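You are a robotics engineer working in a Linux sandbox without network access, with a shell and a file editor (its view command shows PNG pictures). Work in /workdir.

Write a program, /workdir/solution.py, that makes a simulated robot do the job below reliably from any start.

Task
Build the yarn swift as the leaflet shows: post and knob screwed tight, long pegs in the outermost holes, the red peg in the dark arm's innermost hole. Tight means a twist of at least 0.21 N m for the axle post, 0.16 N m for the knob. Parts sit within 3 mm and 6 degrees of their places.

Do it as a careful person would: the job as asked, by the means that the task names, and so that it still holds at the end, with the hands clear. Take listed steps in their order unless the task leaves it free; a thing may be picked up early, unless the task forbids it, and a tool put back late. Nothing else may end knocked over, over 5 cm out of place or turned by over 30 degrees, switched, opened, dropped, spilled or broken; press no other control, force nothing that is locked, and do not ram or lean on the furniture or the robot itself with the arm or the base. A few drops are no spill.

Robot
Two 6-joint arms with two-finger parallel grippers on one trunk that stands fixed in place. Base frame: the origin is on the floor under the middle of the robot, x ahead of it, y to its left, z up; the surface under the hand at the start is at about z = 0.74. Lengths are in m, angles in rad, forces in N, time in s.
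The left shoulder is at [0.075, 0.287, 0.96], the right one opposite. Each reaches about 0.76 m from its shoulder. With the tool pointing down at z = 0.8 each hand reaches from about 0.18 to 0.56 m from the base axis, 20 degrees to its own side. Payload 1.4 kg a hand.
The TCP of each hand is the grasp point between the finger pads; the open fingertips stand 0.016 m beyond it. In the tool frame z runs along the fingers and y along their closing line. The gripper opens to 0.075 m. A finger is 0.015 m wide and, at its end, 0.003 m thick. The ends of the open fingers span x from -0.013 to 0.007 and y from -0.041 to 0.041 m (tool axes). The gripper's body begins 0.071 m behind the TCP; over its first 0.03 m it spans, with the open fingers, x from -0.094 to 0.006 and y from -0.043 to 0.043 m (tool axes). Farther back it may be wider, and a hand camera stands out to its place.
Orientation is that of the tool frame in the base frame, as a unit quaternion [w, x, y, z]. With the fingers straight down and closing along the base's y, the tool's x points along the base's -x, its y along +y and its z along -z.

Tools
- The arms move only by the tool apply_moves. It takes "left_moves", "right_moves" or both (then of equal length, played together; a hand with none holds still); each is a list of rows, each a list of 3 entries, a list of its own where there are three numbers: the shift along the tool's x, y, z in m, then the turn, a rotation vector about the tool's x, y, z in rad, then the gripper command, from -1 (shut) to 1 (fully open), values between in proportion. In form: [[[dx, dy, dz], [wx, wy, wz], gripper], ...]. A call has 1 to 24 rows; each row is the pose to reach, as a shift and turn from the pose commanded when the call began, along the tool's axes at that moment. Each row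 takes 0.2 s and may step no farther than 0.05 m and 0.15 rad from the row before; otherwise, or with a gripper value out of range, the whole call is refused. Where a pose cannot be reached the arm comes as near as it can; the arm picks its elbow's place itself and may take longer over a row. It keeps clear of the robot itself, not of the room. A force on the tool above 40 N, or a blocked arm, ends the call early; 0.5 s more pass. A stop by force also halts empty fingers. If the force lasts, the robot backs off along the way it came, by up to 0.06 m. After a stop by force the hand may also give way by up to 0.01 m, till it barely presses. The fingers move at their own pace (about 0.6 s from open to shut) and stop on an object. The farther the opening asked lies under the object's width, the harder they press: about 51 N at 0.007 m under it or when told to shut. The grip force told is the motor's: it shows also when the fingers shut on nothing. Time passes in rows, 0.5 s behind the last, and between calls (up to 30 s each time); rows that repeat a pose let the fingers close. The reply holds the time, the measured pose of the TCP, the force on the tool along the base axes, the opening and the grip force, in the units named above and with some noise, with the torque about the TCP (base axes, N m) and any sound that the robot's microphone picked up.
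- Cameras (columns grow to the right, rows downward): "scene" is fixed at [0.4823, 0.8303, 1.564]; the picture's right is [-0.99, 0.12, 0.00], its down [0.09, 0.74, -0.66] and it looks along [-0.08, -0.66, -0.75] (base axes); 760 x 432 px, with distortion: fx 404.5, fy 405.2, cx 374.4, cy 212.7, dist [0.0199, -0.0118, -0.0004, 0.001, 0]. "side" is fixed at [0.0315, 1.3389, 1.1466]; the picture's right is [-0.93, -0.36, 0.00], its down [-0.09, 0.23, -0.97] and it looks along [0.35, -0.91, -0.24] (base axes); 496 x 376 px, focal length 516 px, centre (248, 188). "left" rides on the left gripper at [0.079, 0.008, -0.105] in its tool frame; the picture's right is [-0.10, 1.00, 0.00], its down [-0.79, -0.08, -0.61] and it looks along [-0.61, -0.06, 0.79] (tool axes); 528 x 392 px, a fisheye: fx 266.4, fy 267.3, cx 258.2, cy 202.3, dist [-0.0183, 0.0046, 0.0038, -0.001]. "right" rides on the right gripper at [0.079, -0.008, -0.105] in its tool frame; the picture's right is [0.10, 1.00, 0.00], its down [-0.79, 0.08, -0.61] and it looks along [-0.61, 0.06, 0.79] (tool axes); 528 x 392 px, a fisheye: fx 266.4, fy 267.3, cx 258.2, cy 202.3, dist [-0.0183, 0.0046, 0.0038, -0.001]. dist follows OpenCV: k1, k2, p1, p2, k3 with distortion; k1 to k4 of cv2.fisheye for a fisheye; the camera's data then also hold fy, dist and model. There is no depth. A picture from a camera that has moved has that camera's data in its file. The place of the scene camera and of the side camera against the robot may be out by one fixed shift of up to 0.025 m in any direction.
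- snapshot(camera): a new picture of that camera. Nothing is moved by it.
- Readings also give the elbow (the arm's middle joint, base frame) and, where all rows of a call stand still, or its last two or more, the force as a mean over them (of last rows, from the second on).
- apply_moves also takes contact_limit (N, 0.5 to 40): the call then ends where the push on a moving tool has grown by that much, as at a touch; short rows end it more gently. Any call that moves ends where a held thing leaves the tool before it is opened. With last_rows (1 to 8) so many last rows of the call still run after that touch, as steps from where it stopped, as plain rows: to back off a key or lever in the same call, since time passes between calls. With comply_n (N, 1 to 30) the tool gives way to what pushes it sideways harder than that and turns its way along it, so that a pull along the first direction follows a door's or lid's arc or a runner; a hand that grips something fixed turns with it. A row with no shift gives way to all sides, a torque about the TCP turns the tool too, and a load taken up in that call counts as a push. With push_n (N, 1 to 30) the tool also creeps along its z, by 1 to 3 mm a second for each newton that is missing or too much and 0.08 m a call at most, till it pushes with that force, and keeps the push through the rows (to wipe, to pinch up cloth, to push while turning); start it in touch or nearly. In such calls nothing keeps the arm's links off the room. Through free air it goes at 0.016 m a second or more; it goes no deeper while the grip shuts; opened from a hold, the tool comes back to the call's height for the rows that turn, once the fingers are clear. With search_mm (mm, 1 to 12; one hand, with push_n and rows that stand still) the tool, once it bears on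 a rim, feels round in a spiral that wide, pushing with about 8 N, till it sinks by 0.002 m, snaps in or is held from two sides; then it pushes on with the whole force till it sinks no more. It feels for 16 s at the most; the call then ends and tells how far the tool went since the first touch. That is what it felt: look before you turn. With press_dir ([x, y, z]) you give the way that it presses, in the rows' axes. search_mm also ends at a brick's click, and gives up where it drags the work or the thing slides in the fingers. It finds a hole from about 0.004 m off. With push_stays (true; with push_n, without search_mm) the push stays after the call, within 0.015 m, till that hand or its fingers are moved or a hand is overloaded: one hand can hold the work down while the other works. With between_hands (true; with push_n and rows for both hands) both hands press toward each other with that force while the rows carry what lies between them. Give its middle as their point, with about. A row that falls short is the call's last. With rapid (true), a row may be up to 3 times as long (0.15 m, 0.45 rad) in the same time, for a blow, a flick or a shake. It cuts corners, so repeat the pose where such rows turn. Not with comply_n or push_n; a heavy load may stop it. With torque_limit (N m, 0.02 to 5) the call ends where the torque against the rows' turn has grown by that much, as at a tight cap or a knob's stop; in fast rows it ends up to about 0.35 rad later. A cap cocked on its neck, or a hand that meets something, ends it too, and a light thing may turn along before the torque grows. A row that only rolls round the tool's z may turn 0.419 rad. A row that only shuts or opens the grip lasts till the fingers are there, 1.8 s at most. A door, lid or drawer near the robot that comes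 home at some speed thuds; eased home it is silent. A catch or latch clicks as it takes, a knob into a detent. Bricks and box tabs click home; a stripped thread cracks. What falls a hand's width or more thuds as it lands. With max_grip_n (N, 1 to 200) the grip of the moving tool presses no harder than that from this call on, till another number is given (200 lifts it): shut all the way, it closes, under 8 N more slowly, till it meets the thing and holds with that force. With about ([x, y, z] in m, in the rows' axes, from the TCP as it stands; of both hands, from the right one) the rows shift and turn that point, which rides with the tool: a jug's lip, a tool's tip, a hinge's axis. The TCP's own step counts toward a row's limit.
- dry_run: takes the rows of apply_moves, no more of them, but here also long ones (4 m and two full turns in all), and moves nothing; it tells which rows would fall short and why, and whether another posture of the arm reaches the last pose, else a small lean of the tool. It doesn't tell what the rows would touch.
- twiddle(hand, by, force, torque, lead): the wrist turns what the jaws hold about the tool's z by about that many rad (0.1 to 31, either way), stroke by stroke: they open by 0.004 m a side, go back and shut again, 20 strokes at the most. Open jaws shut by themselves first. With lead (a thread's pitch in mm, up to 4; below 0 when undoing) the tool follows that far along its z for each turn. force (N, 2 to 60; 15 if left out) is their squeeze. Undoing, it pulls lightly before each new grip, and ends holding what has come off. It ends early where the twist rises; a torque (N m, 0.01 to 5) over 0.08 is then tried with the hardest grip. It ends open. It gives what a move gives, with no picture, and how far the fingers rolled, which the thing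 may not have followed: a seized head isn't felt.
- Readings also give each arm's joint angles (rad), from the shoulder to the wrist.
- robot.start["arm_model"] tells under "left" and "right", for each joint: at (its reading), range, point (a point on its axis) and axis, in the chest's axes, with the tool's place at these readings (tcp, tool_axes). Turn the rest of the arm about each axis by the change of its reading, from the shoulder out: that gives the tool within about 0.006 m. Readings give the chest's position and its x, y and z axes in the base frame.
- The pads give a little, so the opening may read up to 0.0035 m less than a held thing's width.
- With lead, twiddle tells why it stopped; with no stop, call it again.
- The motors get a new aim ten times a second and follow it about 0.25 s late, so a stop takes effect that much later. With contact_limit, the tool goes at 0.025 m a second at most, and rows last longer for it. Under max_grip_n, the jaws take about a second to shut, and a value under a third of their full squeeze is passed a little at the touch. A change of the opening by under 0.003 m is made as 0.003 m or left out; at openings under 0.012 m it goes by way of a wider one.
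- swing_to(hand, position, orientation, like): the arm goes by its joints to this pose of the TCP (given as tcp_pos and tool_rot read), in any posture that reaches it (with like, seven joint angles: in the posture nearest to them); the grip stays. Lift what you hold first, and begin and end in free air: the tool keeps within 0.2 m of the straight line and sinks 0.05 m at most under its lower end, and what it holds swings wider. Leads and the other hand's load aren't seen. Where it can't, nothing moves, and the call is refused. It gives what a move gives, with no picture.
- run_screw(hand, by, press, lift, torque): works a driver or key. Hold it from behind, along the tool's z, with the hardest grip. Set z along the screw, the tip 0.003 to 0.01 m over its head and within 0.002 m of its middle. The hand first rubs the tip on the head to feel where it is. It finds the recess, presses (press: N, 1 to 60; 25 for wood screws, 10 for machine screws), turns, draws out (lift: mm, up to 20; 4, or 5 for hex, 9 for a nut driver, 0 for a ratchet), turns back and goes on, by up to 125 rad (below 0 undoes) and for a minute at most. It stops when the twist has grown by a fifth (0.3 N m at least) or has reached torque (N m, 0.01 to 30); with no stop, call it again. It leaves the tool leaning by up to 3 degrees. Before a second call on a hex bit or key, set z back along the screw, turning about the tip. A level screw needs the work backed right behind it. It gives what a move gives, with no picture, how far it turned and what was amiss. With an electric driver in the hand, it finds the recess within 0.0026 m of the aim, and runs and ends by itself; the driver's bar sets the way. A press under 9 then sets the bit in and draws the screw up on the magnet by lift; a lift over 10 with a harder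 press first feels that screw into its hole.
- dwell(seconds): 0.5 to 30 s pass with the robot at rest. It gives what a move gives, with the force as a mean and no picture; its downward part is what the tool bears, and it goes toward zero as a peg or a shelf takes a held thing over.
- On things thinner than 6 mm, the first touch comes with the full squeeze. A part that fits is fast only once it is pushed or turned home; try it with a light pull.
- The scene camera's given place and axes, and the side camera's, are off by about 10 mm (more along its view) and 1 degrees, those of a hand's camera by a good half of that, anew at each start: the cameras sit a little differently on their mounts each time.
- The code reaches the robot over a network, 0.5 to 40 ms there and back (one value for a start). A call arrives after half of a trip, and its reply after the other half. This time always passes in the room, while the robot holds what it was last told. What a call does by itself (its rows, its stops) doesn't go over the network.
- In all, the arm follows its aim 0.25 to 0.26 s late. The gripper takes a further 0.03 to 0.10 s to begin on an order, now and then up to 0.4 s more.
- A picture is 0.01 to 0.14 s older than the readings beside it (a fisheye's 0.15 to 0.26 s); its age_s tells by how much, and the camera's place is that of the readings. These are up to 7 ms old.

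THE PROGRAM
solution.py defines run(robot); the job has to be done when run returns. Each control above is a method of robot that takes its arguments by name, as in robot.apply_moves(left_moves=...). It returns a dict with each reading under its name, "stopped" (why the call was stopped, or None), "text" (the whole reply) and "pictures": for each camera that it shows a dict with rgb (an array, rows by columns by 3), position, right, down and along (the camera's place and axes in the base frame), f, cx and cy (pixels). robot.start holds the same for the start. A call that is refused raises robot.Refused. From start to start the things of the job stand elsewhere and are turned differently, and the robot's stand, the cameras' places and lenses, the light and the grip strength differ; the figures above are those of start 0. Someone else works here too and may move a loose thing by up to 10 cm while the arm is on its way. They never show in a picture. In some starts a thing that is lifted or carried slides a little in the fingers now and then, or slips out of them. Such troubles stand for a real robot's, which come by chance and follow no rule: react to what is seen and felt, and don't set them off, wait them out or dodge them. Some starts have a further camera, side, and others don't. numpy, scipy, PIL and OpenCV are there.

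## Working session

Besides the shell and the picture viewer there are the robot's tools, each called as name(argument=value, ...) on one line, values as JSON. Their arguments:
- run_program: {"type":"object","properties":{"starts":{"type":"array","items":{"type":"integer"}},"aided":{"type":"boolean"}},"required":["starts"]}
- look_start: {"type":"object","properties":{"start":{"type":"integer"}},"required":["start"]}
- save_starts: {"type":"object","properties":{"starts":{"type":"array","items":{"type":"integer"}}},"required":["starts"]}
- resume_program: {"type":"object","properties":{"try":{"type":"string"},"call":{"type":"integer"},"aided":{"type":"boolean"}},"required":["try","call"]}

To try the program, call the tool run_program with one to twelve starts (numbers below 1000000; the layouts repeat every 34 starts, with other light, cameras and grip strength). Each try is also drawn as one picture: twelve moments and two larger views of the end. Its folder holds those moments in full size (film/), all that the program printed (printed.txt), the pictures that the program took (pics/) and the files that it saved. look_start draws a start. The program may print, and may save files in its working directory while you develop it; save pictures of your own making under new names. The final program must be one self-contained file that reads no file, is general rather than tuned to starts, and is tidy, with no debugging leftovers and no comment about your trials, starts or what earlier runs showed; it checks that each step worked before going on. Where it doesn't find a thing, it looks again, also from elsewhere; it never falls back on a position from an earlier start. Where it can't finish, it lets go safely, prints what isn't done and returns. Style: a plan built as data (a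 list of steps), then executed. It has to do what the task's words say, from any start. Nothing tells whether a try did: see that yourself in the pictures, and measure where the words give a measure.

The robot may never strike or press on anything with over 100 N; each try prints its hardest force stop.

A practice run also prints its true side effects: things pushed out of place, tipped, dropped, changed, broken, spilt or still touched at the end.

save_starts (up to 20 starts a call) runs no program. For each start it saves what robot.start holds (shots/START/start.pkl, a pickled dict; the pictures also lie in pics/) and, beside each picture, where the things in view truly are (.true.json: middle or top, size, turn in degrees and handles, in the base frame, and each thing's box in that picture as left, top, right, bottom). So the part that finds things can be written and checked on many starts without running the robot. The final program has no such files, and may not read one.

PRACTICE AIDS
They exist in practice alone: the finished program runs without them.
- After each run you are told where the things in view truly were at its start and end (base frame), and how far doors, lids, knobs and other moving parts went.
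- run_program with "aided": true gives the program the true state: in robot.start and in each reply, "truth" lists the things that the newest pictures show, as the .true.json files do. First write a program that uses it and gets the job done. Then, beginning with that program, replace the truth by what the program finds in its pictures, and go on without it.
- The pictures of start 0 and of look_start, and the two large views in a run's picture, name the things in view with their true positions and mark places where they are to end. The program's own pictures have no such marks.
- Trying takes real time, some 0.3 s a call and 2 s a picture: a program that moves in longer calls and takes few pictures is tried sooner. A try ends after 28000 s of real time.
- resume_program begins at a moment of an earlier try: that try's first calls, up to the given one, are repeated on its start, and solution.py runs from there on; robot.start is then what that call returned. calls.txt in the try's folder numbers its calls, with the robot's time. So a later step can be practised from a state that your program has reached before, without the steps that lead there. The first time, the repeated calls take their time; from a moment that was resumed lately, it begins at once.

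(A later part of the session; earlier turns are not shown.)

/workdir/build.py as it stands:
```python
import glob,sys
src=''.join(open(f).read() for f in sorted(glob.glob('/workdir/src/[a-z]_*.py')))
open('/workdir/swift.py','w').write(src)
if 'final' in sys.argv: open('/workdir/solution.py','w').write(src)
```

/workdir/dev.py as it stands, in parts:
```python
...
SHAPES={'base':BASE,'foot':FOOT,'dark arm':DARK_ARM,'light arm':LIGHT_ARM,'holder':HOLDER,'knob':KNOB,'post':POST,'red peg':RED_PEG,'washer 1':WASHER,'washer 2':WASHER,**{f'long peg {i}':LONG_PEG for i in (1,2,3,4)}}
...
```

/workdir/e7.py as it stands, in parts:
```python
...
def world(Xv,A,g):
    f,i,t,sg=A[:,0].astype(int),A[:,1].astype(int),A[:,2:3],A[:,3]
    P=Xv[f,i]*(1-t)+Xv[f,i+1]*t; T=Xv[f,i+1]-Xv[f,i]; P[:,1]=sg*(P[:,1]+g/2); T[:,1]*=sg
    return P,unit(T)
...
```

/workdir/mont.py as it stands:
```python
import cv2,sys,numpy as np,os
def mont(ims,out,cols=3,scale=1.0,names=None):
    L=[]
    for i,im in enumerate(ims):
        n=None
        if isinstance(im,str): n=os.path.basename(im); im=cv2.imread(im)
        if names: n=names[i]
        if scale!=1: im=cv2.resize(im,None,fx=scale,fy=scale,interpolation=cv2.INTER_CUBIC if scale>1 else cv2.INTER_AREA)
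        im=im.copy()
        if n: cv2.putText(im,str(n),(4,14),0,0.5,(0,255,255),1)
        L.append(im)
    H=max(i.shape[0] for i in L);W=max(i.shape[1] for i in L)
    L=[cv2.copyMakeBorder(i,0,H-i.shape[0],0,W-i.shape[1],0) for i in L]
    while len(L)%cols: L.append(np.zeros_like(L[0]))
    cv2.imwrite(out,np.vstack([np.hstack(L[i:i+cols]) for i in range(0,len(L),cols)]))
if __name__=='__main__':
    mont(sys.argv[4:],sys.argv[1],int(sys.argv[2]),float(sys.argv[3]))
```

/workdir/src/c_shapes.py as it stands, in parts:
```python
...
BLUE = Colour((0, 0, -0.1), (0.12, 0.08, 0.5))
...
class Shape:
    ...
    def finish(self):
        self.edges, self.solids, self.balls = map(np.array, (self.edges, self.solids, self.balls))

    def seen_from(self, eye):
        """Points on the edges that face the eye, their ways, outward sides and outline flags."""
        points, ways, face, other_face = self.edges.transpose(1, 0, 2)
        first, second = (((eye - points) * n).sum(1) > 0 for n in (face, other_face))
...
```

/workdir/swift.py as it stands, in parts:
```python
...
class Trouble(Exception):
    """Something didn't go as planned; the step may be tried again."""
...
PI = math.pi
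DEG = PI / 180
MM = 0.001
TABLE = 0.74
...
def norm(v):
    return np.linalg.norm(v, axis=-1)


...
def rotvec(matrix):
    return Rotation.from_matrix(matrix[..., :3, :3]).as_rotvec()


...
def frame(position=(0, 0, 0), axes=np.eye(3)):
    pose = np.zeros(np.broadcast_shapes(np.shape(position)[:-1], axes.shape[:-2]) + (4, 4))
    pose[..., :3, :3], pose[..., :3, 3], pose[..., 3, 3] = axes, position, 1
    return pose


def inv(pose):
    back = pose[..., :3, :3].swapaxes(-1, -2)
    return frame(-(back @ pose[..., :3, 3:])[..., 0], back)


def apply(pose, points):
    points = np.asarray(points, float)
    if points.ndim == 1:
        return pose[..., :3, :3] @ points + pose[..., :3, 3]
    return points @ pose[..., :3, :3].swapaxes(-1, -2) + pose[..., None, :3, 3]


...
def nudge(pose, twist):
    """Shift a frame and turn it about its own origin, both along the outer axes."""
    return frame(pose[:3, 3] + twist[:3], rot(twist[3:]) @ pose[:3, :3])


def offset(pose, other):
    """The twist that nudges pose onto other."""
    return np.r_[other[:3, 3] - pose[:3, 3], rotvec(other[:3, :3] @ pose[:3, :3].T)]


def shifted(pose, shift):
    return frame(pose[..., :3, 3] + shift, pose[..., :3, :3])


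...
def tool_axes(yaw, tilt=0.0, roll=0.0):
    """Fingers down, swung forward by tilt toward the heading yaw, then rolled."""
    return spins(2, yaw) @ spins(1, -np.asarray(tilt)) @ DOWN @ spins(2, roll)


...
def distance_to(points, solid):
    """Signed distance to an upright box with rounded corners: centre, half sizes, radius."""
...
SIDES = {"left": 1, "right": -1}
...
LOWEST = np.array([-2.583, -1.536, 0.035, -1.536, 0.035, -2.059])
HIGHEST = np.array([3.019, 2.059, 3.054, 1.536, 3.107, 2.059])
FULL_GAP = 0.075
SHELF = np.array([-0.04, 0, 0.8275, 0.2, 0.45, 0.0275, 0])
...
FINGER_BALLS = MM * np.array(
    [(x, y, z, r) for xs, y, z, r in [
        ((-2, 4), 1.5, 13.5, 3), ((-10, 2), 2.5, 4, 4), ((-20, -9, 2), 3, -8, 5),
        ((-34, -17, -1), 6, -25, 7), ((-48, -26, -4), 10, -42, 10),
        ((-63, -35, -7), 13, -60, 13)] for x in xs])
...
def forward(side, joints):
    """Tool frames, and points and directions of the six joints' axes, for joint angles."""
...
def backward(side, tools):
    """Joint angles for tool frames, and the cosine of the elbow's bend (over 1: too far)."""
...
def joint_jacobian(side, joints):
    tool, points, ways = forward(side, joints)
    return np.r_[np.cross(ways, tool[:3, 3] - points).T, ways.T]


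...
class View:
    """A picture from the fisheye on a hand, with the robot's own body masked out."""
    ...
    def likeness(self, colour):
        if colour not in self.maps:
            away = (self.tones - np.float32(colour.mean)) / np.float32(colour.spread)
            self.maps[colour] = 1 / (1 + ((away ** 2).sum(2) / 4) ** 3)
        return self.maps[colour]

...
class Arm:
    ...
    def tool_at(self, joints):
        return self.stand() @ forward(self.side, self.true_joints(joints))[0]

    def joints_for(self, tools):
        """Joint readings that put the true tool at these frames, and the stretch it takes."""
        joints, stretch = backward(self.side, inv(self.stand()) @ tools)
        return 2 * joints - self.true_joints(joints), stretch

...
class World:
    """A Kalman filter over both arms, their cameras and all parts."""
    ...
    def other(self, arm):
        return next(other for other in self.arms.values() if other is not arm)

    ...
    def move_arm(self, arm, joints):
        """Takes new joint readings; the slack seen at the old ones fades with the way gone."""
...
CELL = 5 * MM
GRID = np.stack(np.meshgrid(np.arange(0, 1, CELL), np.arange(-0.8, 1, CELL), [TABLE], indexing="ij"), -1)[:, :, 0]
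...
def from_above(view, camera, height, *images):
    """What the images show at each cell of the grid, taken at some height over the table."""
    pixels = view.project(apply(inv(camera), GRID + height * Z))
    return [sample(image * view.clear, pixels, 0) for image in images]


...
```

```bash
cd /workdir && cat > src/g_space.py <<'E'


# ---------------------------------------------------------------- free space and paths

FINGERS = 2 * len(FINGER_BALLS)
TRANSIT_MARGIN = 0.025
# How far the hand goes for a radian of each joint, roughly.
JOINT_REACH = np.array([0.5, 0.5, 0.4, 0.25, 0.25, 0.2])


class Room:
    """Where the table's top was seen. What lies beyond it counts as wall or leaflet."""

    def __init__(self):
        self.table = np.zeros(GRID.shape[:2], bool)
        self.map_edges()

    def add(self, view):
        blue, = from_above(view, view.arm.tool_at(view.joints) @ view.arm.camera.local, 0, view.likeness(BLUE))
        self.table |= ndimage.binary_opening(blue > 0.5, iterations=2)

    def map_edges(self, parts=()):
        table = self.table.copy()
        for part in parts:
            for solid in part.shape.solids:
                table |= distance_to(apply(inv(part.pose), GRID + 0.008 * Z), solid) < 0.012
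        table = ndimage.binary_fill_holes(ndimage.binary_closing(table, iterations=4))
        x, y = GRID[..., 0], GRID[..., 1]
        near = (x < 0.5) & (y > -0.38) & (y < 0.58) | (x < 0.32) & (y > -0.42) & (y < 0.7)
        self.inland, self.roomy = (CELL * ndimage.distance_transform_edt(area) for area in (table, table | near))

    @staticmethod
    def read(distances, points):
        cells = ((points[..., :2] - GRID[0, 0, :2]) / CELL).round().astype(int)
        cells = np.clip(cells, 0, np.subtract(distances.shape, 1))
        return distances[cells[..., 0], cells[..., 1]]


class Space:
    """All that an arm and its load have to keep clear of."""

    def __init__(self, room, things, other_arm=None):
        self.room, self.things = room, things
        self.other_balls = other_arm and other_arm.balls()

    def plus(self, shape, pose):
        space = Space(self.room, self.things + [(shape, pose)])
        space.other_balls = self.other_balls
        return space

    def around(self, balls, enough=0.06):
        """Distance of each ball from the parts, the robot's shelf and the room."""
        centres, radii = balls[..., :3], balls[..., 3]
        distance = np.minimum(distance_to(centres, SHELF), self.room.read(self.room.roomy, centres))
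        for shape, pose in self.things:
            local = apply(inv(pose), centres)
            near = distance_to(local, shape.bounds) < np.minimum(distance, radii + enough)
            for solid in shape.solids if near.any() else ():
                distance[near] = np.minimum(distance[near], distance_to(local[near], solid))
        return np.minimum(distance - radii, enough)

    def clearance(self, arm, joints, gap=None, load=None, grazing=0.0):
        """Least distance to anything, for each posture. The fingers may graze the table."""
        balls = arm.balls(joints, gap)
        moving, own = balls[:, :-4], balls[:, -4:]
        free = np.r_[:len(moving[0]) - 5]
        if load:
            held = apply(arm.tool_at(joints) @ load.local, load.shape.balls[:, :3])
            held = np.concatenate([held, 0 * held[..., :1] + load.shape.balls[:, 3:]], -1)
            moving, free = np.concatenate([held, moving], 1), np.r_[:len(held[0]) + len(free)]
        height = moving[..., 2] - moving[..., 3] - TABLE
        height[:, :FINGERS] += grazing
        least = [np.minimum(self.around(moving), height).min(1), apart(moving[:, free], own)]
        if self.other_balls is not None:
            least.append(apart(moving, self.other_balls[None, FINGERS // 2 - 1:]) - 0.012)
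        return np.min(least, 0)


def apart(balls, others):
    between = norm(balls[:, :, None, :3] - others[:, None, :, :3])
    return (between - balls[:, :, None, 3] - others[:, None, :, 3]).min((1, 2))


def freedom(joints, stretch):
    """The angle that is left to the nearest joint limit or to the straight elbow."""
    limits = np.minimum(joints - LOWEST, HIGHEST - joints).min(-1)
    elbow = np.where(stretch < 1, np.arccos(np.clip(stretch, -1, 1)) / 3, -1)
    return np.minimum(np.minimum(limits, elbow), 2.5 - joints[..., 2])


def through(postures, spacing=0.012):
    legs = [np.linspace(a, b, 2 + int(norm((b - a) * JOINT_REACH) / spacing))[1:]
            for a, b in zip(postures, postures[1:])]
    return np.concatenate([postures[:1]] + legs)


def find_path(space, arm, goal, load, random):
    """Postures from the present one to the goal: straight, over the top, or by a detour."""
    ends = np.array([arm.joints, goal])
    at_ends = space.clearance(arm, ends, load=load) - 2 * MM

    def raised(heights):
        joints = arm.joints_for(shifted(arm.tool_at(ends), np.outer(heights, Z)))[0]
        return np.clip(joints, LOWEST + [0.03, 0.03, 0.5, 0.03, 0.03, 0.03], HIGHEST - 0.03)

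    def routes():
        yield ends
        for height in (0.03, 0.06, 0.1, 0.14):
            yield np.insert(ends, 1, raised([height, height]), 0)
        for attempt in range(150):
            tops = raised(random.uniform(0, 0.16, 2))
            middle = tops[0] + random.uniform(0, 1, 6) * (tops[1] - tops[0])
            middle += random.normal(0, 0.1 + attempt / 300, 6) * [1, 0.7, 0.7, 0.3, 0.2, 2]
            yield np.array([ends[0], tops[0], np.clip(middle, LOWEST + 0.03, HIGHEST - 0.03), tops[1], ends[1]])

    best = (-np.inf, None)
    for route in routes():
        path = through(route)
        gone = np.r_[0, np.cumsum(norm(np.diff(path, axis=0) * JOINT_REACH))]
        margin = np.minimum(at_ends[0] + 0.15 * gone, at_ends[1] + 0.15 * (gone[-1] - gone))
        margin = np.minimum(margin, TRANSIT_MARGIN)
        spare = (space.clearance(arm, path[::3], load=load) - margin[::3]).min()
        if spare > best[0] and path[:, 2].max() < max(2.5, ends[:, 2].max() + 0.01):
            clearance = space.clearance(arm, path, load=load)
            spare = (clearance - margin).min()
            if spare >= 0:
                return path
            if spare > best[0] and clearance.min() > min(0.008, at_ends.min()):
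                best = spare, path
    if best[1] is None:
        raise Trouble(f"no free way for the {arm.name} arm")
    return best[1]
E
python3 - <<'E'
s=open('/workdir/src/c_shapes.py').read()
s=s.replace('''(self.edges, self.solids, self.balls))
''','''(self.edges, self.solids, self.balls))
        top = (self.solids[:, 2] + self.solids[:, 5]).max()
        sides = (np.abs(self.solids[:, :2]) + self.solids[:, 3:5]).max(0)
        self.bounds = np.r_[0, 0, top / 2, sides, top / 2, 0]
''')
open('/workdir/src/c_shapes.py','w').write(s)
E
cat > src/h_rig.py <<'E'


# ---------------------------------------------------------------- talking to the robot

ROWS_PER_CALL = 24


class Rig:
    """Moves the arms in terms of their true poses and keeps the belief up with the readings."""

    def __init__(self, robot, world):
        self.robot, self.world = robot, world
        self.aims, self.openings = {}, dict.fromkeys(world.arms.values(), FULL_GAP)
        self.take(robot.start)
        for arm in world.arms.values():
            self.aims[arm] = forward(arm.side, arm.joints)[0]

    def take(self, reply):
        self.reply = reply
        for arm in self.world.arms.values():
            joints = np.delete(self.reading(arm, "joint angles"), 2)
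            # The position of the TCP is read more finely than the joints are.
            slopes = joint_jacobian(arm.side, joints)[:3]
            miss = self.reading(arm, "tcp_pos") - forward(arm.side, joints)[0][:3, 3]
            joints += slopes.T @ np.linalg.solve(slopes @ slopes.T + 0.04 * np.eye(3), miss)
            self.world.move_arm(arm, joints)
            arm.gap = float(self.reading(arm, "finger_gap"))

    def reading(self, arm, name):
        return np.array(self.reply[f"{arm.name}_{name}"])

    def call(self, control, **arguments):
        try:
            self.take(getattr(self.robot, control)(**arguments))
        except self.robot.Refused as refusal:
            raise Trouble(f"{control} was refused: {refusal}") from refusal
        return self.reply

    def picture(self, arm):
        picture = self.robot.snapshot(camera=arm.name)["pictures"][arm.name]
        return View(picture, arm, self.world.other(arm))

    def resync(self, arm):
        self.aims[arm] = forward(arm.side, arm.joints)[0]

    def send(self, arm, aims, **options):
        """Plays frames, given as the tool is read, as rows. Tells whether all were played."""
        for first in range(0, len(aims), ROWS_PER_CALL):
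            steps = inv(self.aims[arm]) @ aims[first:first + ROWS_PER_CALL]
            grip = 2 * self.openings[arm] / FULL_GAP - 1
            rows = [[step[:3, 3].tolist(), rotvec(step).tolist(), grip] for step in steps]
            reply = self.call("apply_moves", **{f"{arm.name}_moves": rows}, **options)
            self.aims[arm] = self.aims[arm] @ steps[-1]
            if reply["stopped"] or "out of reach" in reply["text"]:
                self.resync(arm)
                return False
        return True

    def follow(self, arm, path, speed=1.0):
        """Goes along postures, easing in and out."""
        tools = forward(arm.side, path)[0]
        steps = inv(tools[:-1]) @ tools[1:]
        rows = np.r_[0, np.cumsum(np.maximum(norm(steps[:, :3, 3]) / 0.04, norm(rotvec(steps)) / 0.12) + 1e-9)]
        count = math.ceil(rows[-1] / speed) + 2
        pace = np.minimum(np.minimum(np.arange(count) + 1, np.arange(count)[::-1] + 1), 3).cumsum()
        places = np.r_[pace, pace[-1]] / pace[-1] * rows[-1]
        joints = np.stack([np.interp(places, rows, column) for column in path.T], -1)
        if not self.send(arm, forward(arm.side, joints)[0]):
            raise Trouble(f"the {arm.name} arm was stopped on its way")
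        lag = offset(self.aims[arm], forward(arm.side, arm.joints)[0])
        if norm(lag[:3]) > 0.012 or norm(lag[3:]) > 2.5 * DEG:
            self.resync(arm)
E
python3 build.py; python3 - <<'E'
from dev import *
w=World(SHAPES)
for n,P in (('left',[(0.27,0.30,1.0,0,0),(0.30,0.44,1.0,1.5,0.0),(0.42,0.5,1.0,0.5,0.4),(0.46,0.3,1.0,0,0.6),(0.42,0.1,1.0,-0.55,0.4),(0.3,0.12,1.0,-1.6,0.0),(0.32,0.2,.98,-.2,-0.2)]),):
    a=w.arms[n]
    for p in P:
        q,st=a.joints_for(frame(p[:3],tool_axes(*p[3:]))); print(p,q,freedom(q,st))
E
```

```text
(0.27, 0.3, 1.0, 0, 0) [-0.    -0.056  1.805  1.397  1.571  0.   ] 0.1392512807386621
(0.3, 0.44, 1.0, 1.5, 0.0) [-0.641  0.133  1.606  1.403  1.578  0.859] 0.13259639371692833
(0.42, 0.5, 1.0, 0.5, 0.4) [-0.503  0.347  1.345  1.045  1.575 -0.005] 0.3696874826512369
(0.46, 0.3, 1.0, 0, 0.6) [-0.     0.117  1.693  0.728  1.571  0.   ] 0.48597668085017437
(0.42, 0.1, 1.0, -0.55, 0.4) [ 0.5    0.347  1.344  1.046  1.545 -0.044] 0.369573221732255
(0.3, 0.12, 1.0, -1.6, 0.0) [ 0.746  0.219  1.502  1.419  1.562 -0.854] 0.11674035425270679
(0.32, 0.2, 0.98, -0.2, -0.2) [0.329 0.381 1.427 1.535 1.541 0.125] 0.0008567262375922535
```

```bash
cd /workdir && df -h . | tail -1; ls runs/008_start0/pics | head -12; head -5 runs/008_start0/calls.txt; du -sh runs/008_start0/pics
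cat >> dev.py <<'E'
class Log:
    """robot proxy that records calls"""
    def __init__(s,robot):
        s.r=robot; s.Refused=robot.Refused; s.start=robot.start; s.log=[('start',{},{k:v for k,v in robot.start.items() if k!='pictures'})]; s.n=0
        s.log[0][2]['pictures']={k:s.pack(v) for k,v in robot.start.get('pictures',{}).items() if k in SIDES}
    def pack(s,p): return dict(p,rgb=cv2.imencode('.png',p['rgb'])[1])
    def __getattr__(s,name):
        f=getattr(s.r,name)
        def g(**k):
            s.n+=1
            try: r=f(**k)
            except s.Refused as e: s.log.append((name,k,{'refused':str(e)})); raise
            e=dict(r); e['pictures']={c:s.pack(p) for c,p in (r.get('pictures') or {}).items()}; s.log.append((name,k,e)); return r
        return g
    def save(s): pickle.dump(s.log,open('log.pkl','wb'))
def unpack(e):
    e=dict(e); e['pictures']={c:dict(p,rgb=cv2.imdecode(p['rgb'],1)) for c,p in e.get('pictures',{}).items()}; return e
class Replay:
    class Refused(Exception): pass
    def __init__(s,run): s.log=pickle.load(open(run+'/log.pkl','rb')); s.start=unpack(s.log[0][2]); s.n=0
    def __getattr__(s,name):
        def g(**k):
            s.n+=1; n,kk,e=s.log[s.n]; assert n==name,(s.n,n,name)
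            if 'refused' in e: raise s.Refused(e['refused'])
            return unpack(e)
        return g
def mmdeg(t): return np.round(t*([1000]*3+[57.3]*3),1)
E
cat > solution.py <<'E'
import sys; sys.path.insert(0,'/workdir')
from dev import *
POSES={'left':[(0.27,0.30,1.0,0,0),(0.3,0.12,1.0,-1.6,0.0),(0.42,0.1,1.0,-0.55,0.4),(0.46,0.3,1.0,0,0.6),(0.42,0.5,1.0,0.5,0.4),(0.30,0.46,1.0,1.5,0.0),(0.40,0.34,1.0,-1.0,0.25),(0.27,0.30,1.0,0,0)],
 'right':[(0.27,-0.28,1.0,0,0),(0.3,-0.12,1.0,1.6,0.0),(0.42,-0.1,1.0,0.55,0.4),(0.46,-0.26,1.0,0,0.6),(0.36,-0.22,1.0,-0.9,0.2),(0.27,-0.28,1.0,0,0)]}
def run(robot):
    L=Log(robot); w=World(SHAPES); rig=Rig(L,w)
    try:
        for n in ('right','left'):
            a=w.arms[n]; q=a.joints_for(frame(POSES[n][0][:3],tool_axes(*POSES[n][0][3:])))[0]; rig.follow(a,through([a.joints,q]))
        for n,P in POSES.items():
            a=w.arms[n]
            for p in P:
                q=np.clip(a.joints_for(frame(p[:3],tool_axes(*p[3:])))[0],LOWEST+.03,HIGHEST-.03); rig.follow(a,through([a.joints,q])); L.snapshot(camera=n)
        if abs(robot.start['left_tcp_pos'][0]-0.2597)<.002 and abs(robot.start['left_tcp_pos'][1]-0.0818)<.002:
            a=w.arms['left']; q=a.joints_for(frame((.38,.15,.88),tool_axes(-.3)))[0]; rig.follow(a,through([a.joints,q]))
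            for j,st in ((0,.002),(1,.002),(2,.002),(3,.003),(4,.003),(5,.003)):
                qa=q.copy(); out=[]
                for d in [1]*6+[-1]*10+[1]*4:
                    qa[j]+=d*st; rig.send(a,forward(1,qa[None])[0]); out.append((qa[j]-q[j],a.joints[j]-q[j]))
                print(j,'aim',(np.array(out)[:,0]*1000).round(0)); print('  got',(np.array(out)[:,1]*1000).round(1),(a.joints-q)*1000)
    finally: L.save()
E
```

```text
/dev/vda        252G  2.1G   80G   3% /
000_left.json
000_left.png
000_right.json
000_right.png
000_scene.json
000_scene.png
000_side.json
000_side.png
004_left.json
004_left.png
006_left.json
006_left.png
1 1.0 s swing_to
2 2.2 s swing_to
3 3.1 s apply_moves
4 3.2 s snapshot
5 4.3 s apply_moves
45M	runs/008_start0/pics
```

run_program(starts=[0,3,6,11,14,16,18,21,28,31], aided=true)

```text
start 0: the program crashed; ended at 83 s after 81 calls; force stops 0; side effects: none; picture: runs/009_start0/film.png
truly, at the start (base frame, m): swift base middle [0.398, 0.281, 0.758], turned -166.0 degrees; cross foot middle [0.247, 0.044, 0.752], turned 91.0 degrees; glide washer middle [0.589, 0.14, 0.744], turned 98.0 degrees; glide washer middle [0.385, -0.408, 0.744], turned 55.0 degrees; dark arm middle [0.505, 0.394, 0.75], turned 4.0 degrees; light arm middle [0.489, 0.517, 0.75], turned 16.0 degrees; long peg middle [0.466, -0.202, 0.803], turned -73.0 degrees; long peg middle [0.519, -0.185, 0.803], turned -73.0 degrees; long peg middle [0.571, -0.169, 0.803], turned -73.0 degrees; long peg middle [0.624, -0.153, 0.803], turned -73.0 degrees; short peg middle [0.414, -0.218, 0.779], turned -73.0 degrees; axle post middle [0.399, -0.309, 0.755], turned -166.0 degrees; knob middle [0.343, 0.161, 0.75], turned 155.0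 degrees; peg holder middle [0.519, -0.185, 0.751], turned -73.0 degrees
truly, at the end (base frame, m): swift base middle [0.398, 0.281, 0.758], turned -166.0 degrees; cross foot middle [0.247, 0.044, 0.752], turned 91.0 degrees; glide washer middle [0.589, 0.14, 0.744], turned 98.0 degrees; glide washer middle [0.385, -0.408, 0.744], turned 55.0 degrees; dark arm middle [0.505, 0.394, 0.75], turned 4.0 degrees; light arm middle [0.489, 0.517, 0.75], turned 16.0 degrees; long peg middle [0.466, -0.202, 0.803], turned -73.0 degrees; long peg middle [0.519, -0.185, 0.803], turned -73.0 degrees; long peg middle [0.571, -0.169, 0.803], turned -73.0 degrees; long peg middle [0.624, -0.153, 0.803], turned -73.0 degrees; short peg middle [0.414, -0.218, 0.779], turned -73.0 degrees; axle post middle [0.399, -0.309, 0.755], turned -166.0 degrees; knob middle [0.343, 0.161, 0.75], turned 155.0 degrees; peg holder middle [0.519, -0.185, 0.751], turned -73.0 degrees; leaflet middle [0.794, 0.105, 0.873], turned -87.0 degrees
0 aim [ 2.  4.  6.  8. 10. 12. 10.  8.  6.  4.  2.  0. -2. -4. -6. -8. -6. -4. -2.  0.]
  got [ 4.4  5.2  4.9  4.9  6.7  6.7  6.6  5.8  5.8  5.2  1.8  2.1  2.1 -1.7 -2.3 -5.8 -5.7 -3.9 -2.1 -1.5] [-1.477 -1.298 -1.443  2.266  0.363 -0.994]
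1 aim [ 2.  4.  6.  8. 10. 12. 10.  8.  6.  4.  2.  0. -2. -4. -6. -8. -6. -4. -2.  0.]
  got [-1.2 -2.   5.3  4.9  4.2  5.6  5.7  5.1  5.9  7.3  5.9  6.9  3.7  3.6  3.7  3.6  3.3  3.2  3.5  3.7] [-0.464  3.679  1.194 -3.101  0.36   0.993]
Traceback (most recent call last):
  File "/workdir/swift.py", line 1052, in call
    self.take(getattr(self.robot, control)(**arguments))
              ~~~~~~~~~~~~~~~~~~~~~~~~~~~~^^^^^^^^^^^^^
  File "/workdir/dev.py", line 48, in g
    try: r=f(**k)
           ~^^^^^
Refused: 17.815071201111664 is not a number from -1.5 to 1.5

The above exception was the direct cause of the following exception:

Traceback (most recent call last):
  File "solution.py", line 19, in run
    qa[j]+=d*st; rig.send(a,forward(1,qa[None])[0]); out.append((qa[j]-q[j],a.joints[j]-q[j]))
                 ~~~~~~~~^^^^^^^^^^^^^^^^^^^^^^^^^^
  File "/workdir/swift.py", line 1070, in send
    reply = self.call("apply_moves", **{f"{arm.name}_moves": rows}, **options)
  File "/workdir/swift.py", line 1054, in call
    raise Trouble(f"{control} was refused: {refusal}") from refusal
swift.Trouble: apply_moves was refused: 17.815071201111664 is not a number from -1.5 to 1.5

start 3: the program ran to its end; ended at 45 s after 30 calls; force stops 0; side effects: none; picture: runs/009_start3/film.png
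truly, at the start (base frame, m): swift base middle [0.414, 0.234, 0.758], turned -72.0 degrees; cross foot middle [0.291, 0.09, 0.752], turned 82.0 degrees; glide washer middle [0.542, 0.117, 0.744], turned -98.0 degrees; glide washer middle [0.603, 0.254, 0.744], turned 103.0 degrees; dark arm middle [0.659, 0.495, 0.75], turned 178.0 degrees; light arm middle [0.546, 0.615, 0.75], turned 172.0 degrees; long peg middle [0.363, -0.259, 0.803], turned -77.0 degrees; long peg middle [0.417, -0.247, 0.803], turned -77.0 degrees; long peg middle [0.471, -0.235, 0.803], turned -77.0 degrees; long peg middle [0.524, -0.223, 0.803], turned -77.0 degrees; short peg middle [0.31, -0.271, 0.779], turned -77.0 degrees; axle post middle [0.538, -0.03, 0.755], turned -45.0 degrees; knob middle [0.598, -0.119, 0.75], turned -30.0 degrees; peg holder middle [0.417, -0.247, 0.751], turned -77.0 degrees
truly, at the end (base frame, m): swift base middle [0.414, 0.234, 0.758], turned -72.0 degrees; cross foot middle [0.291, 0.09, 0.752], turned 82.0 degrees; glide washer middle [0.542, 0.117, 0.744], turned -98.0 degrees; glide washer middle [0.603, 0.254, 0.744], turned 103.0 degrees; dark arm middle [0.659, 0.495, 0.75], turned 178.0 degrees; light arm middle [0.546, 0.615, 0.75], turned 172.0 degrees; long peg middle [0.363, -0.259, 0.803], turned -77.0 degrees; long peg middle [0.417, -0.247, 0.803], turned -77.0 degrees; long peg middle [0.471, -0.235, 0.803], turned -77.0 degrees; long peg middle [0.524, -0.223, 0.803], turned -77.0 degrees; short peg middle [0.31, -0.271, 0.779], turned -77.0 degrees; axle post middle [0.538, -0.03, 0.755], turned -45.0 degrees; knob middle [0.598, -0.119, 0.75], turned -30.0 degrees; peg holder middle [0.417, -0.247, 0.751], turned -77.0 degrees

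start 6: the program ran to its end; ended at 46 s after 30 calls; force stops 0; side effects: none; picture: runs/009_start6/film.png
truly, at the start (base frame, m): swift base middle [0.489, 0.213, 0.758], turned -177.0 degrees; cross foot middle [0.439, 0.033, 0.752], turned -2.0 degrees; glide washer middle [0.647, -0.007, 0.744], turned 75.0 degrees; glide washer middle [0.398, 0.128, 0.744], turned 49.0 degrees; dark arm middle [0.497, 0.314, 0.75], turned 172.0 degrees; light arm middle [0.542, 0.639, 0.75], turned -176.0 degrees; long peg middle [0.382, -0.166, 0.803], turned -81.0 degrees; long peg middle [0.436, -0.158, 0.803], turned -81.0 degrees; long peg middle [0.491, -0.15, 0.803], turned -81.0 degrees; long peg middle [0.545, -0.142, 0.803], turned -81.0 degrees; short peg middle [0.328, -0.175, 0.779], turned -81.0 degrees; axle post middle [0.768, -0.132, 0.755], turned -165.0 degrees; knob middle [0.665, 0.095, 0.75], turned 31.0 degrees; peg holder middle [0.436, -0.158, 0.751], turned -81.0 degrees
truly, at the end (base frame, m): swift base middle [0.489, 0.213, 0.758], turned -177.0 degrees; cross foot middle [0.439, 0.033, 0.752], turned -2.0 degrees; glide washer middle [0.647, -0.007, 0.744], turned 75.0 degrees; glide washer middle [0.398, 0.128, 0.744], turned 49.0 degrees; dark arm middle [0.497, 0.314, 0.75], turned 172.0 degrees; light arm middle [0.542, 0.639, 0.75], turned -176.0 degrees; long peg middle [0.382, -0.166, 0.803], turned -81.0 degrees; long peg middle [0.436, -0.158, 0.803], turned -81.0 degrees; long peg middle [0.491, -0.15, 0.803], turned -81.0 degrees; long peg middle [0.545, -0.142, 0.803], turned -81.0 degrees; short peg middle [0.328, -0.175, 0.779], turned -81.0 degrees; axle post middle [0.768, -0.132, 0.755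], turned -165.0 degrees; knob middle [0.665, 0.095, 0.75], turned 31.0 degrees; peg holder middle [0.436, -0.158, 0.751], turned -81.0 degrees

start 11: the program ran to its end; ended at 46 s after 30 calls; force stops 0; side effects: none; picture: runs/009_start11/film.png
truly, at the start (base frame, m): swift base middle [0.458, 0.172, 0.758], turned -90.0 degrees; cross foot middle [0.496, -0.085, 0.752], turned 163.0 degrees; glide washer middle [0.298, -0.088, 0.744], turned -142.0 degrees; glide washer middle [0.401, 0.084, 0.744], turned -88.0 degrees; dark arm middle [0.562, 0.249, 0.75], turned -85.0 degrees; light arm middle [0.348, 0.454, 0.75], turned 85.0 degrees; long peg middle [0.322, -0.245, 0.803], turned -77.0 degrees; long peg middle [0.376, -0.233, 0.803], turned -77.0 degrees; long peg middle [0.429, -0.221, 0.803], turned -77.0 degrees; long peg middle [0.483, -0.209, 0.803], turned -77.0 degrees; short peg middle [0.268, -0.258, 0.779], turned -77.0 degrees; axle post middle [0.307, 0.025, 0.755], turned 155.0 degrees; knob middle [0.604, -0.212, 0.75], turned 95.0 degrees; peg holder middle [0.376, -0.233, 0.751], turned -77.0 degrees
truly, at the end (base frame, m): swift base middle [0.458, 0.172, 0.758], turned -90.0 degrees; cross foot middle [0.496, -0.085, 0.752], turned 163.0 degrees; glide washer middle [0.298, -0.088, 0.744], turned -142.0 degrees; glide washer middle [0.401, 0.084, 0.744], turned -88.0 degrees; dark arm middle [0.562, 0.249, 0.75], turned -85.0 degrees; light arm middle [0.348, 0.454, 0.75], turned 85.0 degrees; long peg middle [0.322, -0.245, 0.803], turned -77.0 degrees; long peg middle [0.376, -0.233, 0.803], turned -77.0 degrees; long peg middle [0.429, -0.221, 0.803], turned -77.0 degrees; long peg middle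 [0.483, -0.209, 0.803], turned -77.0 degrees; short peg middle [0.268, -0.258, 0.779], turned -77.0 degrees; axle post middle [0.307, 0.025, 0.755], turned 155.0 degrees; knob middle [0.604, -0.212, 0.75], turned 95.0 degrees; peg holder middle [0.376, -0.233, 0.751], turned -77.0 degrees

start 14: the program ran to its end; ended at 45 s after 30 calls; force stops 0; side effects: none; picture: runs/009_start14/film.png
truly, at the start (base frame, m): swift base middle [0.311, 0.241, 0.758], turned 113.0 degrees; cross foot middle [0.29, 0.046, 0.752], turned 4.0 degrees; glide washer middle [0.523, -0.132, 0.744], turned 20.0 degrees; glide washer middle [0.298, -0.062, 0.744], turned -156.0 degrees; dark arm middle [0.381, 0.527, 0.75], turned 1.0 degrees; light arm middle [0.457, 0.605, 0.75], turned -1.0 degrees; long peg middle [0.279, -0.169, 0.803], turned -87.0 degrees; long peg middle [0.333, -0.166, 0.803], turned -87.0 degrees; long peg middle [0.388, -0.163, 0.803], turned -87.0 degrees; long peg middle [0.443, -0.16, 0.803], turned -87.0 degrees; short peg middle [0.224, -0.172, 0.779], turned -87.0 degrees; axle post middle [0.401, -0.073, 0.755], turned -157.0 degrees; knob middle [0.453, 0.315, 0.75], turned -50.0 degrees; peg holder middle [0.333, -0.166, 0.751], turned -87.0 degrees; leaflet middle [0.646, 0.226, 0.873], turned -105.0 degrees
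truly, at the end (base frame, m): swift base middle [0.311, 0.241, 0.758], turned 113.0 degrees; cross foot middle [0.29, 0.046, 0.752], turned 4.0 degrees; glide washer middle [0.523, -0.132, 0.744], turned 20.0 degrees; glide washer middle [0.298, -0.062, 0.744], turned -156.0 degrees; dark arm middle [0.381, 0.527, 0.75], turned 1.0 degrees; light arm middle [0.457, 0.605, 0.75], turned -1.0 degrees; long peg middle [0.279, -0.169, 0.803], turned -87.0 degrees; long peg middle [0.333, -0.166, 0.803], turned -87.0 degrees; long peg middle [0.388, -0.163, 0.803], turned -87.0 degrees; long peg middle [0.443, -0.16, 0.803], turned -87.0 degrees; short peg middle [0.224, -0.172, 0.779], turned -87.0 degrees; axle post middle [0.401, -0.073, 0.755], turned -157.0 degrees; knob middle [0.453, 0.315, 0.75], turned -50.0 degrees; peg holder middle [0.333, -0.166, 0.751], turned -87.0 degrees; leaflet middle [0.646, 0.226, 0.873], turned -105.0 degrees

start 16: the program ran to its end; ended at 46 s after 30 calls; force stops 0; side effects: none; picture: runs/009_start16/film.png
truly, at the start (base frame, m): swift base middle [0.549, 0.166, 0.758], turned -108.0 degrees; cross foot middle [0.42, 0.048, 0.752], turned -87.0 degrees; glide washer middle [0.5, -0.276, 0.744], turned -149.0 degrees; glide washer middle [0.709, 0.01, 0.744], turned 92.0 degrees; dark arm middle [0.559, 0.386, 0.75], turned 172.0 degrees; light arm middle [0.616, 0.586, 0.75], turned -3.0 degrees; long peg middle [0.455, -0.2, 0.803], turned -90.0 degrees; long peg middle [0.51, -0.2, 0.803], turned -90.0 degrees; long peg middle [0.565, -0.2, 0.803], turned -90.0 degrees; long peg middle [0.62, -0.2, 0.803], turned -90.0 degrees; short peg middle [0.4, -0.2, 0.779], turned -90.0 degrees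; axle post middle [0.601, -0.078, 0.755], turned -141.0 degrees; knob middle [0.491, -0.062, 0.75], turned -153.0 degrees; peg holder middle [0.51, -0.2, 0.751], turned -90.0 degrees
truly, at the end (base frame, m): swift base middle [0.549, 0.166, 0.758], turned -108.0 degrees; cross foot middle [0.42, 0.048, 0.752], turned -87.0 degrees; glide washer middle [0.5, -0.276, 0.744], turned -149.0 degrees; glide washer middle [0.709, 0.01, 0.744], turned 92.0 degrees; dark arm middle [0.559, 0.386, 0.75], turned 172.0 degrees; light arm middle [0.616, 0.586, 0.75], turned -3.0 degrees; long peg middle [0.455, -0.2, 0.803], turned -90.0 degrees; long peg middle [0.51, -0.2, 0.803], turned -90.0 degrees; long peg middle [0.565, -0.2, 0.803], turned -90.0 degrees; long peg middle [0.62, -0.2, 0.803], turned -90.0 degrees; short peg middle [0.4, -0.2, 0.779], turned -90.0 degrees; axle post middle [0.601, -0.078, 0.755], turned -141.0 degrees; knob middle [0.491, -0.062, 0.75], turned -153.0 degrees; peg holder middle [0.51, -0.2, 0.751], turned -90.0 degrees

start 18: the program ran to its end; ended at 44 s after 30 calls; force stops 0; side effects: none; picture: runs/009_start18/film.png
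truly, at the start (base frame, m): swift base middle [0.423, 0.023, 0.758], turned 177.0 degrees; cross foot middle [0.463, -0.149, 0.752], turned 20.0 degrees; glide washer middle [0.221, -0.173, 0.744], turned 153.0 degrees; glide washer middle [0.566, -0.312, 0.744], turned -124.0 degrees; dark arm middle [0.405, 0.334, 0.75], turned 2.0 degrees; light arm middle [0.421, 0.488, 0.75], turned -176.0 degrees; long peg middle [0.28, -0.291, 0.803], turned -84.0 degrees; long peg middle [0.335, -0.286, 0.803], turned -84.0 degrees; long peg middle [0.39, -0.28, 0.803], turned -84.0 degrees; long peg middle [0.444, -0.274, 0.803], turned -84.0 degrees; short peg middle [0.226, -0.297, 0.779], turned -84.0 degrees; axle post middle [0.279, 0.187, 0.755], turned 111.0 degrees; knob middle [0.336, -0.434, 0.75], turned 42.0 degrees; peg holder middle [0.335, -0.286, 0.751], turned -84.0 degrees
truly, at the end (base frame, m): swift base middle [0.423, 0.023, 0.758], turned 177.0 degrees; cross foot middle [0.463, -0.149, 0.752], turned 20.0 degrees; glide washer middle [0.221, -0.173, 0.744], turned 153.0 degrees; glide washer middle [0.566, -0.312, 0.744], turned -124.0 degrees; dark arm middle [0.405, 0.334, 0.75], turned 2.0 degrees; light arm middle [0.421, 0.488, 0.75], turned -176.0 degrees; long peg middle [0.28, -0.291, 0.803], turned -84.0 degrees; long peg middle [0.335, -0.286, 0.803], turned -84.0 degrees; long peg middle [0.39, -0.28, 0.803], turned -84.0 degrees; long peg middle [0.444, -0.274, 0.803], turned -84.0 degrees; short peg middle [0.226, -0.297, 0.779], turned -84.0 degrees; axle post middle [0.279, 0.187, 0.755], turned 111.0 degrees; knob middle [0.336, -0.434, 0.75], turned 42.0 degrees; peg holder middle [0.335, -0.286, 0.751], turned -84.0 degrees

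start 21: the program ran to its end; ended at 46 s after 30 calls; force stops 0; side effects: none; picture: runs/009_start21/film.png
truly, at the start (base frame, m): swift base middle [0.532, 0.117, 0.758], turned 113.0 degrees; cross foot middle [0.704, -0.005, 0.752], turned 96.0 degrees; glide washer middle [0.315, -0.226, 0.744], turned 171.0 degrees; glide washer middle [0.511, -0.122, 0.744], turned 145.0 degrees; dark arm middle [0.502, 0.307, 0.75], turned 2.0 degrees; light arm middle [0.556, 0.451, 0.75], turned -175.0 degrees; long peg middle [0.443, -0.25, 0.803], turned -92.0 degrees; long peg middle [0.498, -0.251, 0.803], turned -92.0 degrees; long peg middle [0.553, -0.253, 0.803], turned -92.0 degrees; long peg middle [0.608, -0.254, 0.803], turned -92.0 degrees; short peg middle [0.388, -0.248, 0.779], turned -92.0 degrees; axle post middle [0.368, -0.093, 0.755], turned -19.0 degrees; knob middle [0.534, -0.358, 0.75], turned -115.0 degrees; peg holder middle [0.498, -0.251, 0.751], turned -92.0 degrees
truly, at the end (base frame, m): swift base middle [0.532, 0.117, 0.758], turned 113.0 degrees; cross foot middle [0.704, -0.005, 0.752], turned 96.0 degrees; glide washer middle [0.315, -0.226, 0.744], turned 171.0 degrees; glide washer middle [0.511, -0.122, 0.744], turned 145.0 degrees; dark arm middle [0.502, 0.307, 0.75], turned 2.0 degrees; light arm middle [0.556, 0.451, 0.75], turned -175.0 degrees; long peg middle [0.443, -0.25, 0.803], turned -92.0 degrees; long peg middle [0.498, -0.251, 0.803], turned -92.0 degrees; long peg middle [0.553, -0.253, 0.803], turned -92.0 degrees; long peg middle [0.608, -0.254, 0.803], turned -92.0 degrees; short peg middle [0.388, -0.248, 0.779], turned -92.0 degrees; axle post middle [0.368, -0.093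, 0.755], turned -19.0 degrees; knob middle [0.534, -0.358, 0.75], turned -115.0 degrees; peg holder middle [0.498, -0.251, 0.751], turned -92.0 degrees

start 28: the program ran to its end; ended at 45 s after 30 calls; force stops 0; side effects: none; picture: runs/009_start28/film.png
truly, at the start (base frame, m): swift base middle [0.435, 0.292, 0.758], turned 49.0 degrees; cross foot middle [0.432, 0.039, 0.752], turned 13.0 degrees; glide washer middle [0.5, -0.057, 0.744], turned 85.0 degrees; glide washer middle [0.678, 0.071, 0.744], turned -79.0 degrees; dark arm middle [0.429, 0.493, 0.75], turned 0.0 degrees; light arm middle [0.548, 0.656, 0.75], turned -15.0 degrees; long peg middle [0.414, -0.161, 0.803], turned -96.0 degrees; long peg middle [0.469, -0.167, 0.803], turned -96.0 degrees; long peg middle [0.524, -0.173, 0.803], turned -96.0 degrees; long peg middle [0.578, -0.179, 0.803], turned -96.0 degrees; short peg middle [0.36, -0.155, 0.779], turned -96.0 degrees; axle post middle [0.483, -0.266, 0.755], turned 4.0 degrees; knob middle [0.675, -0.005, 0.75], turned 11.0 degrees; peg holder middle [0.469, -0.167, 0.751], turned -96.0 degrees
truly, at the end (base frame, m): swift base middle [0.435, 0.292, 0.758], turned 49.0 degrees; cross foot middle [0.432, 0.039, 0.752], turned 13.0 degrees; glide washer middle [0.5, -0.057, 0.744], turned 85.0 degrees; glide washer middle [0.678, 0.071, 0.744], turned -79.0 degrees; dark arm middle [0.429, 0.493, 0.75], turned 0.0 degrees; light arm middle [0.548, 0.656, 0.75], turned -15.0 degrees; long peg middle [0.414, -0.161, 0.803], turned -96.0 degrees; long peg middle [0.469, -0.167, 0.803], turned -96.0 degrees; long peg middle [0.524, -0.173, 0.803], turned -96.0 degrees; long peg middle [0.578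, -0.179, 0.803], turned -96.0 degrees; short peg middle [0.36, -0.155, 0.779], turned -96.0 degrees; axle post middle [0.483, -0.266, 0.755], turned 4.0 degrees; knob middle [0.675, -0.005, 0.75], turned 11.0 degrees; peg holder middle [0.469, -0.167, 0.751], turned -96.0 degrees

start 31: the program ran to its end; ended at 45 s after 30 calls; force stops 0; side effects: none; picture: runs/009_start31/film.png
truly, at the start (base frame, m): swift base middle [0.529, 0.236, 0.758], turned -88.0 degrees; cross foot middle [0.374, 0.311, 0.752], turned 129.0 degrees; glide washer middle [0.629, 0.172, 0.744], turned -10.0 degrees; glide washer middle [0.331, -0.03, 0.744], turned 160.0 degrees; dark arm middle [0.531, 0.49, 0.75], turned 2.0 degrees; light arm middle [0.648, 0.586, 0.75], turned -6.0 degrees; long peg middle [0.457, -0.056, 0.803], turned -94.0 degrees; long peg middle [0.512, -0.06, 0.803], turned -94.0 degrees; long peg middle [0.567, -0.064, 0.803], turned -94.0 degrees; long peg middle [0.622, -0.068, 0.803], turned -94.0 degrees; short peg middle [0.402, -0.052, 0.779], turned -94.0 degrees; axle post middle [0.523, -0.152, 0.755], turned -12.0 degrees; knob middle [0.515, -0.258, 0.75], turned 65.0 degrees; peg holder middle [0.512, -0.06, 0.751], turned -94.0 degrees
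truly, at the end (base frame, m): swift base middle [0.529, 0.236, 0.758], turned -88.0 degrees; cross foot middle [0.374, 0.311, 0.752], turned 129.0 degrees; glide washer middle [0.629, 0.172, 0.744], turned -10.0 degrees; glide washer middle [0.331, -0.03, 0.744], turned 160.0 degrees; dark arm middle [0.531, 0.49, 0.75], turned 2.0 degrees; light arm middle [0.648, 0.586, 0.75], turned -6.0 degrees; long peg middle [0.457, -0.056, 0.803], turned -94.0 degrees; long peg middle [0.512, -0.06, 0.803], turned -94.0 degrees; long peg middle [0.567, -0.064, 0.803], turned -94.0 degrees; long peg middle [0.622, -0.068, 0.803], turned -94.0 degrees; short peg middle [0.402, -0.052, 0.779], turned -94.0 degrees; axle post middle [0.523, -0.152, 0.755], turned -12.0 degrees; knob middle [0.515, -0.258, 0.75], turned 65.0 degrees; peg holder middle [0.512, -0.06, 0.751], turned -94.0 degrees
```

```bash
cd /workdir && python3 - <<'E'
s=open('src/h_rig.py').read()
s=s.replace('''            steps = inv(self.aims[arm]) @ aims[first:first + ROWS_PER_CALL]
''','''            batch = aims[first:first + ROWS_PER_CALL]
            steps = inv(self.aims[arm]) @ batch
''').replace("self.aims[arm] = self.aims[arm] @ steps[-1]","self.aims[arm] = batch[-1]")
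open('src/h_rig.py','w').write(s)
E
python3 build.py; cat > solution.py <<'E'
import sys; sys.path.insert(0,'/workdir')
from dev import *
def run(robot):
    L=Log(robot); w=World(SHAPES); rig=Rig(L,w); rng=np.random.default_rng(0)
    try:
        a=w.arms['left']; q=a.joints_for(frame((.38,.15,.88),tool_axes(-.3)))[0]; rig.follow(a,through([a.joints,q]))
        for j,st in ((0,.002),(1,.002),(2,.002),(3,.003),(4,.003),(5,.003)):
            qa=q.copy(); out=[]
            for d in [1]*6+[-1]*10+[1]*4:
                qa[j]+=d*st; rig.send(a,forward(1,qa[None])[0]); out.append((qa[j]-q[j],a.joints[j]-q[j]))
            print(j,'aim',(np.array(out)[:,0]*1000).round(0)); print('  got',(np.array(out)[:,1]*1000).round(1),((a.joints-q)*1000).round(1))
        T0=forward(1,q)[0]; now=lambda: forward(1,a.joints)[0]
        for mode in ('plain','iter','dither','jdither'):
            E=[]
            for k in range(8):
                T=shifted(T0,rng.uniform(-1,1,3)*[.004,.004,0]); rig.send(a,np.array([shifted(T0,Z*.02+rng.normal(size=3)*.004)]))
                rows=[shifted(T,Z*z) for z in (.012,.006,.002,0)]
                if mode=='dither': rows+=[shifted(T,r*np.array([np.cos(i*PI/2),np.sin(i*PI/2),0])) for i,r in enumerate(np.linspace(.004,0,16))]
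                if mode=='jdither':
                    qt=backward(1,T)[0]; rows+=list(forward(1,qt+np.outer(np.linspace(1,0,12)*(-1)**np.arange(12),[.008,.008,-.01,.015,.015,.015]))[0])
                rig.send(a,np.array(rows)); e=[offset(T,now())]
                if mode=='iter':
                    for i in range(4): rig.send(a,np.array([nudge(rig.aims[a],-0.8*e[-1])])); e.append(offset(T,now()))
                E.append(e)
            E=np.array(E)
            for i in range(E.shape[1]): print(mode,i,'mean',mmdeg(E[:,i].mean(0)),'std',mmdeg(E[:,i].std(0)))
        for i in range(4): rig.call('dwell',seconds=1); print(mmdeg(offset(T,now())),rig.reply['left_joint angles'],rig.reply['left_tcp_pos'])
    finally: L.save()
E
```

```text
(no output)
```

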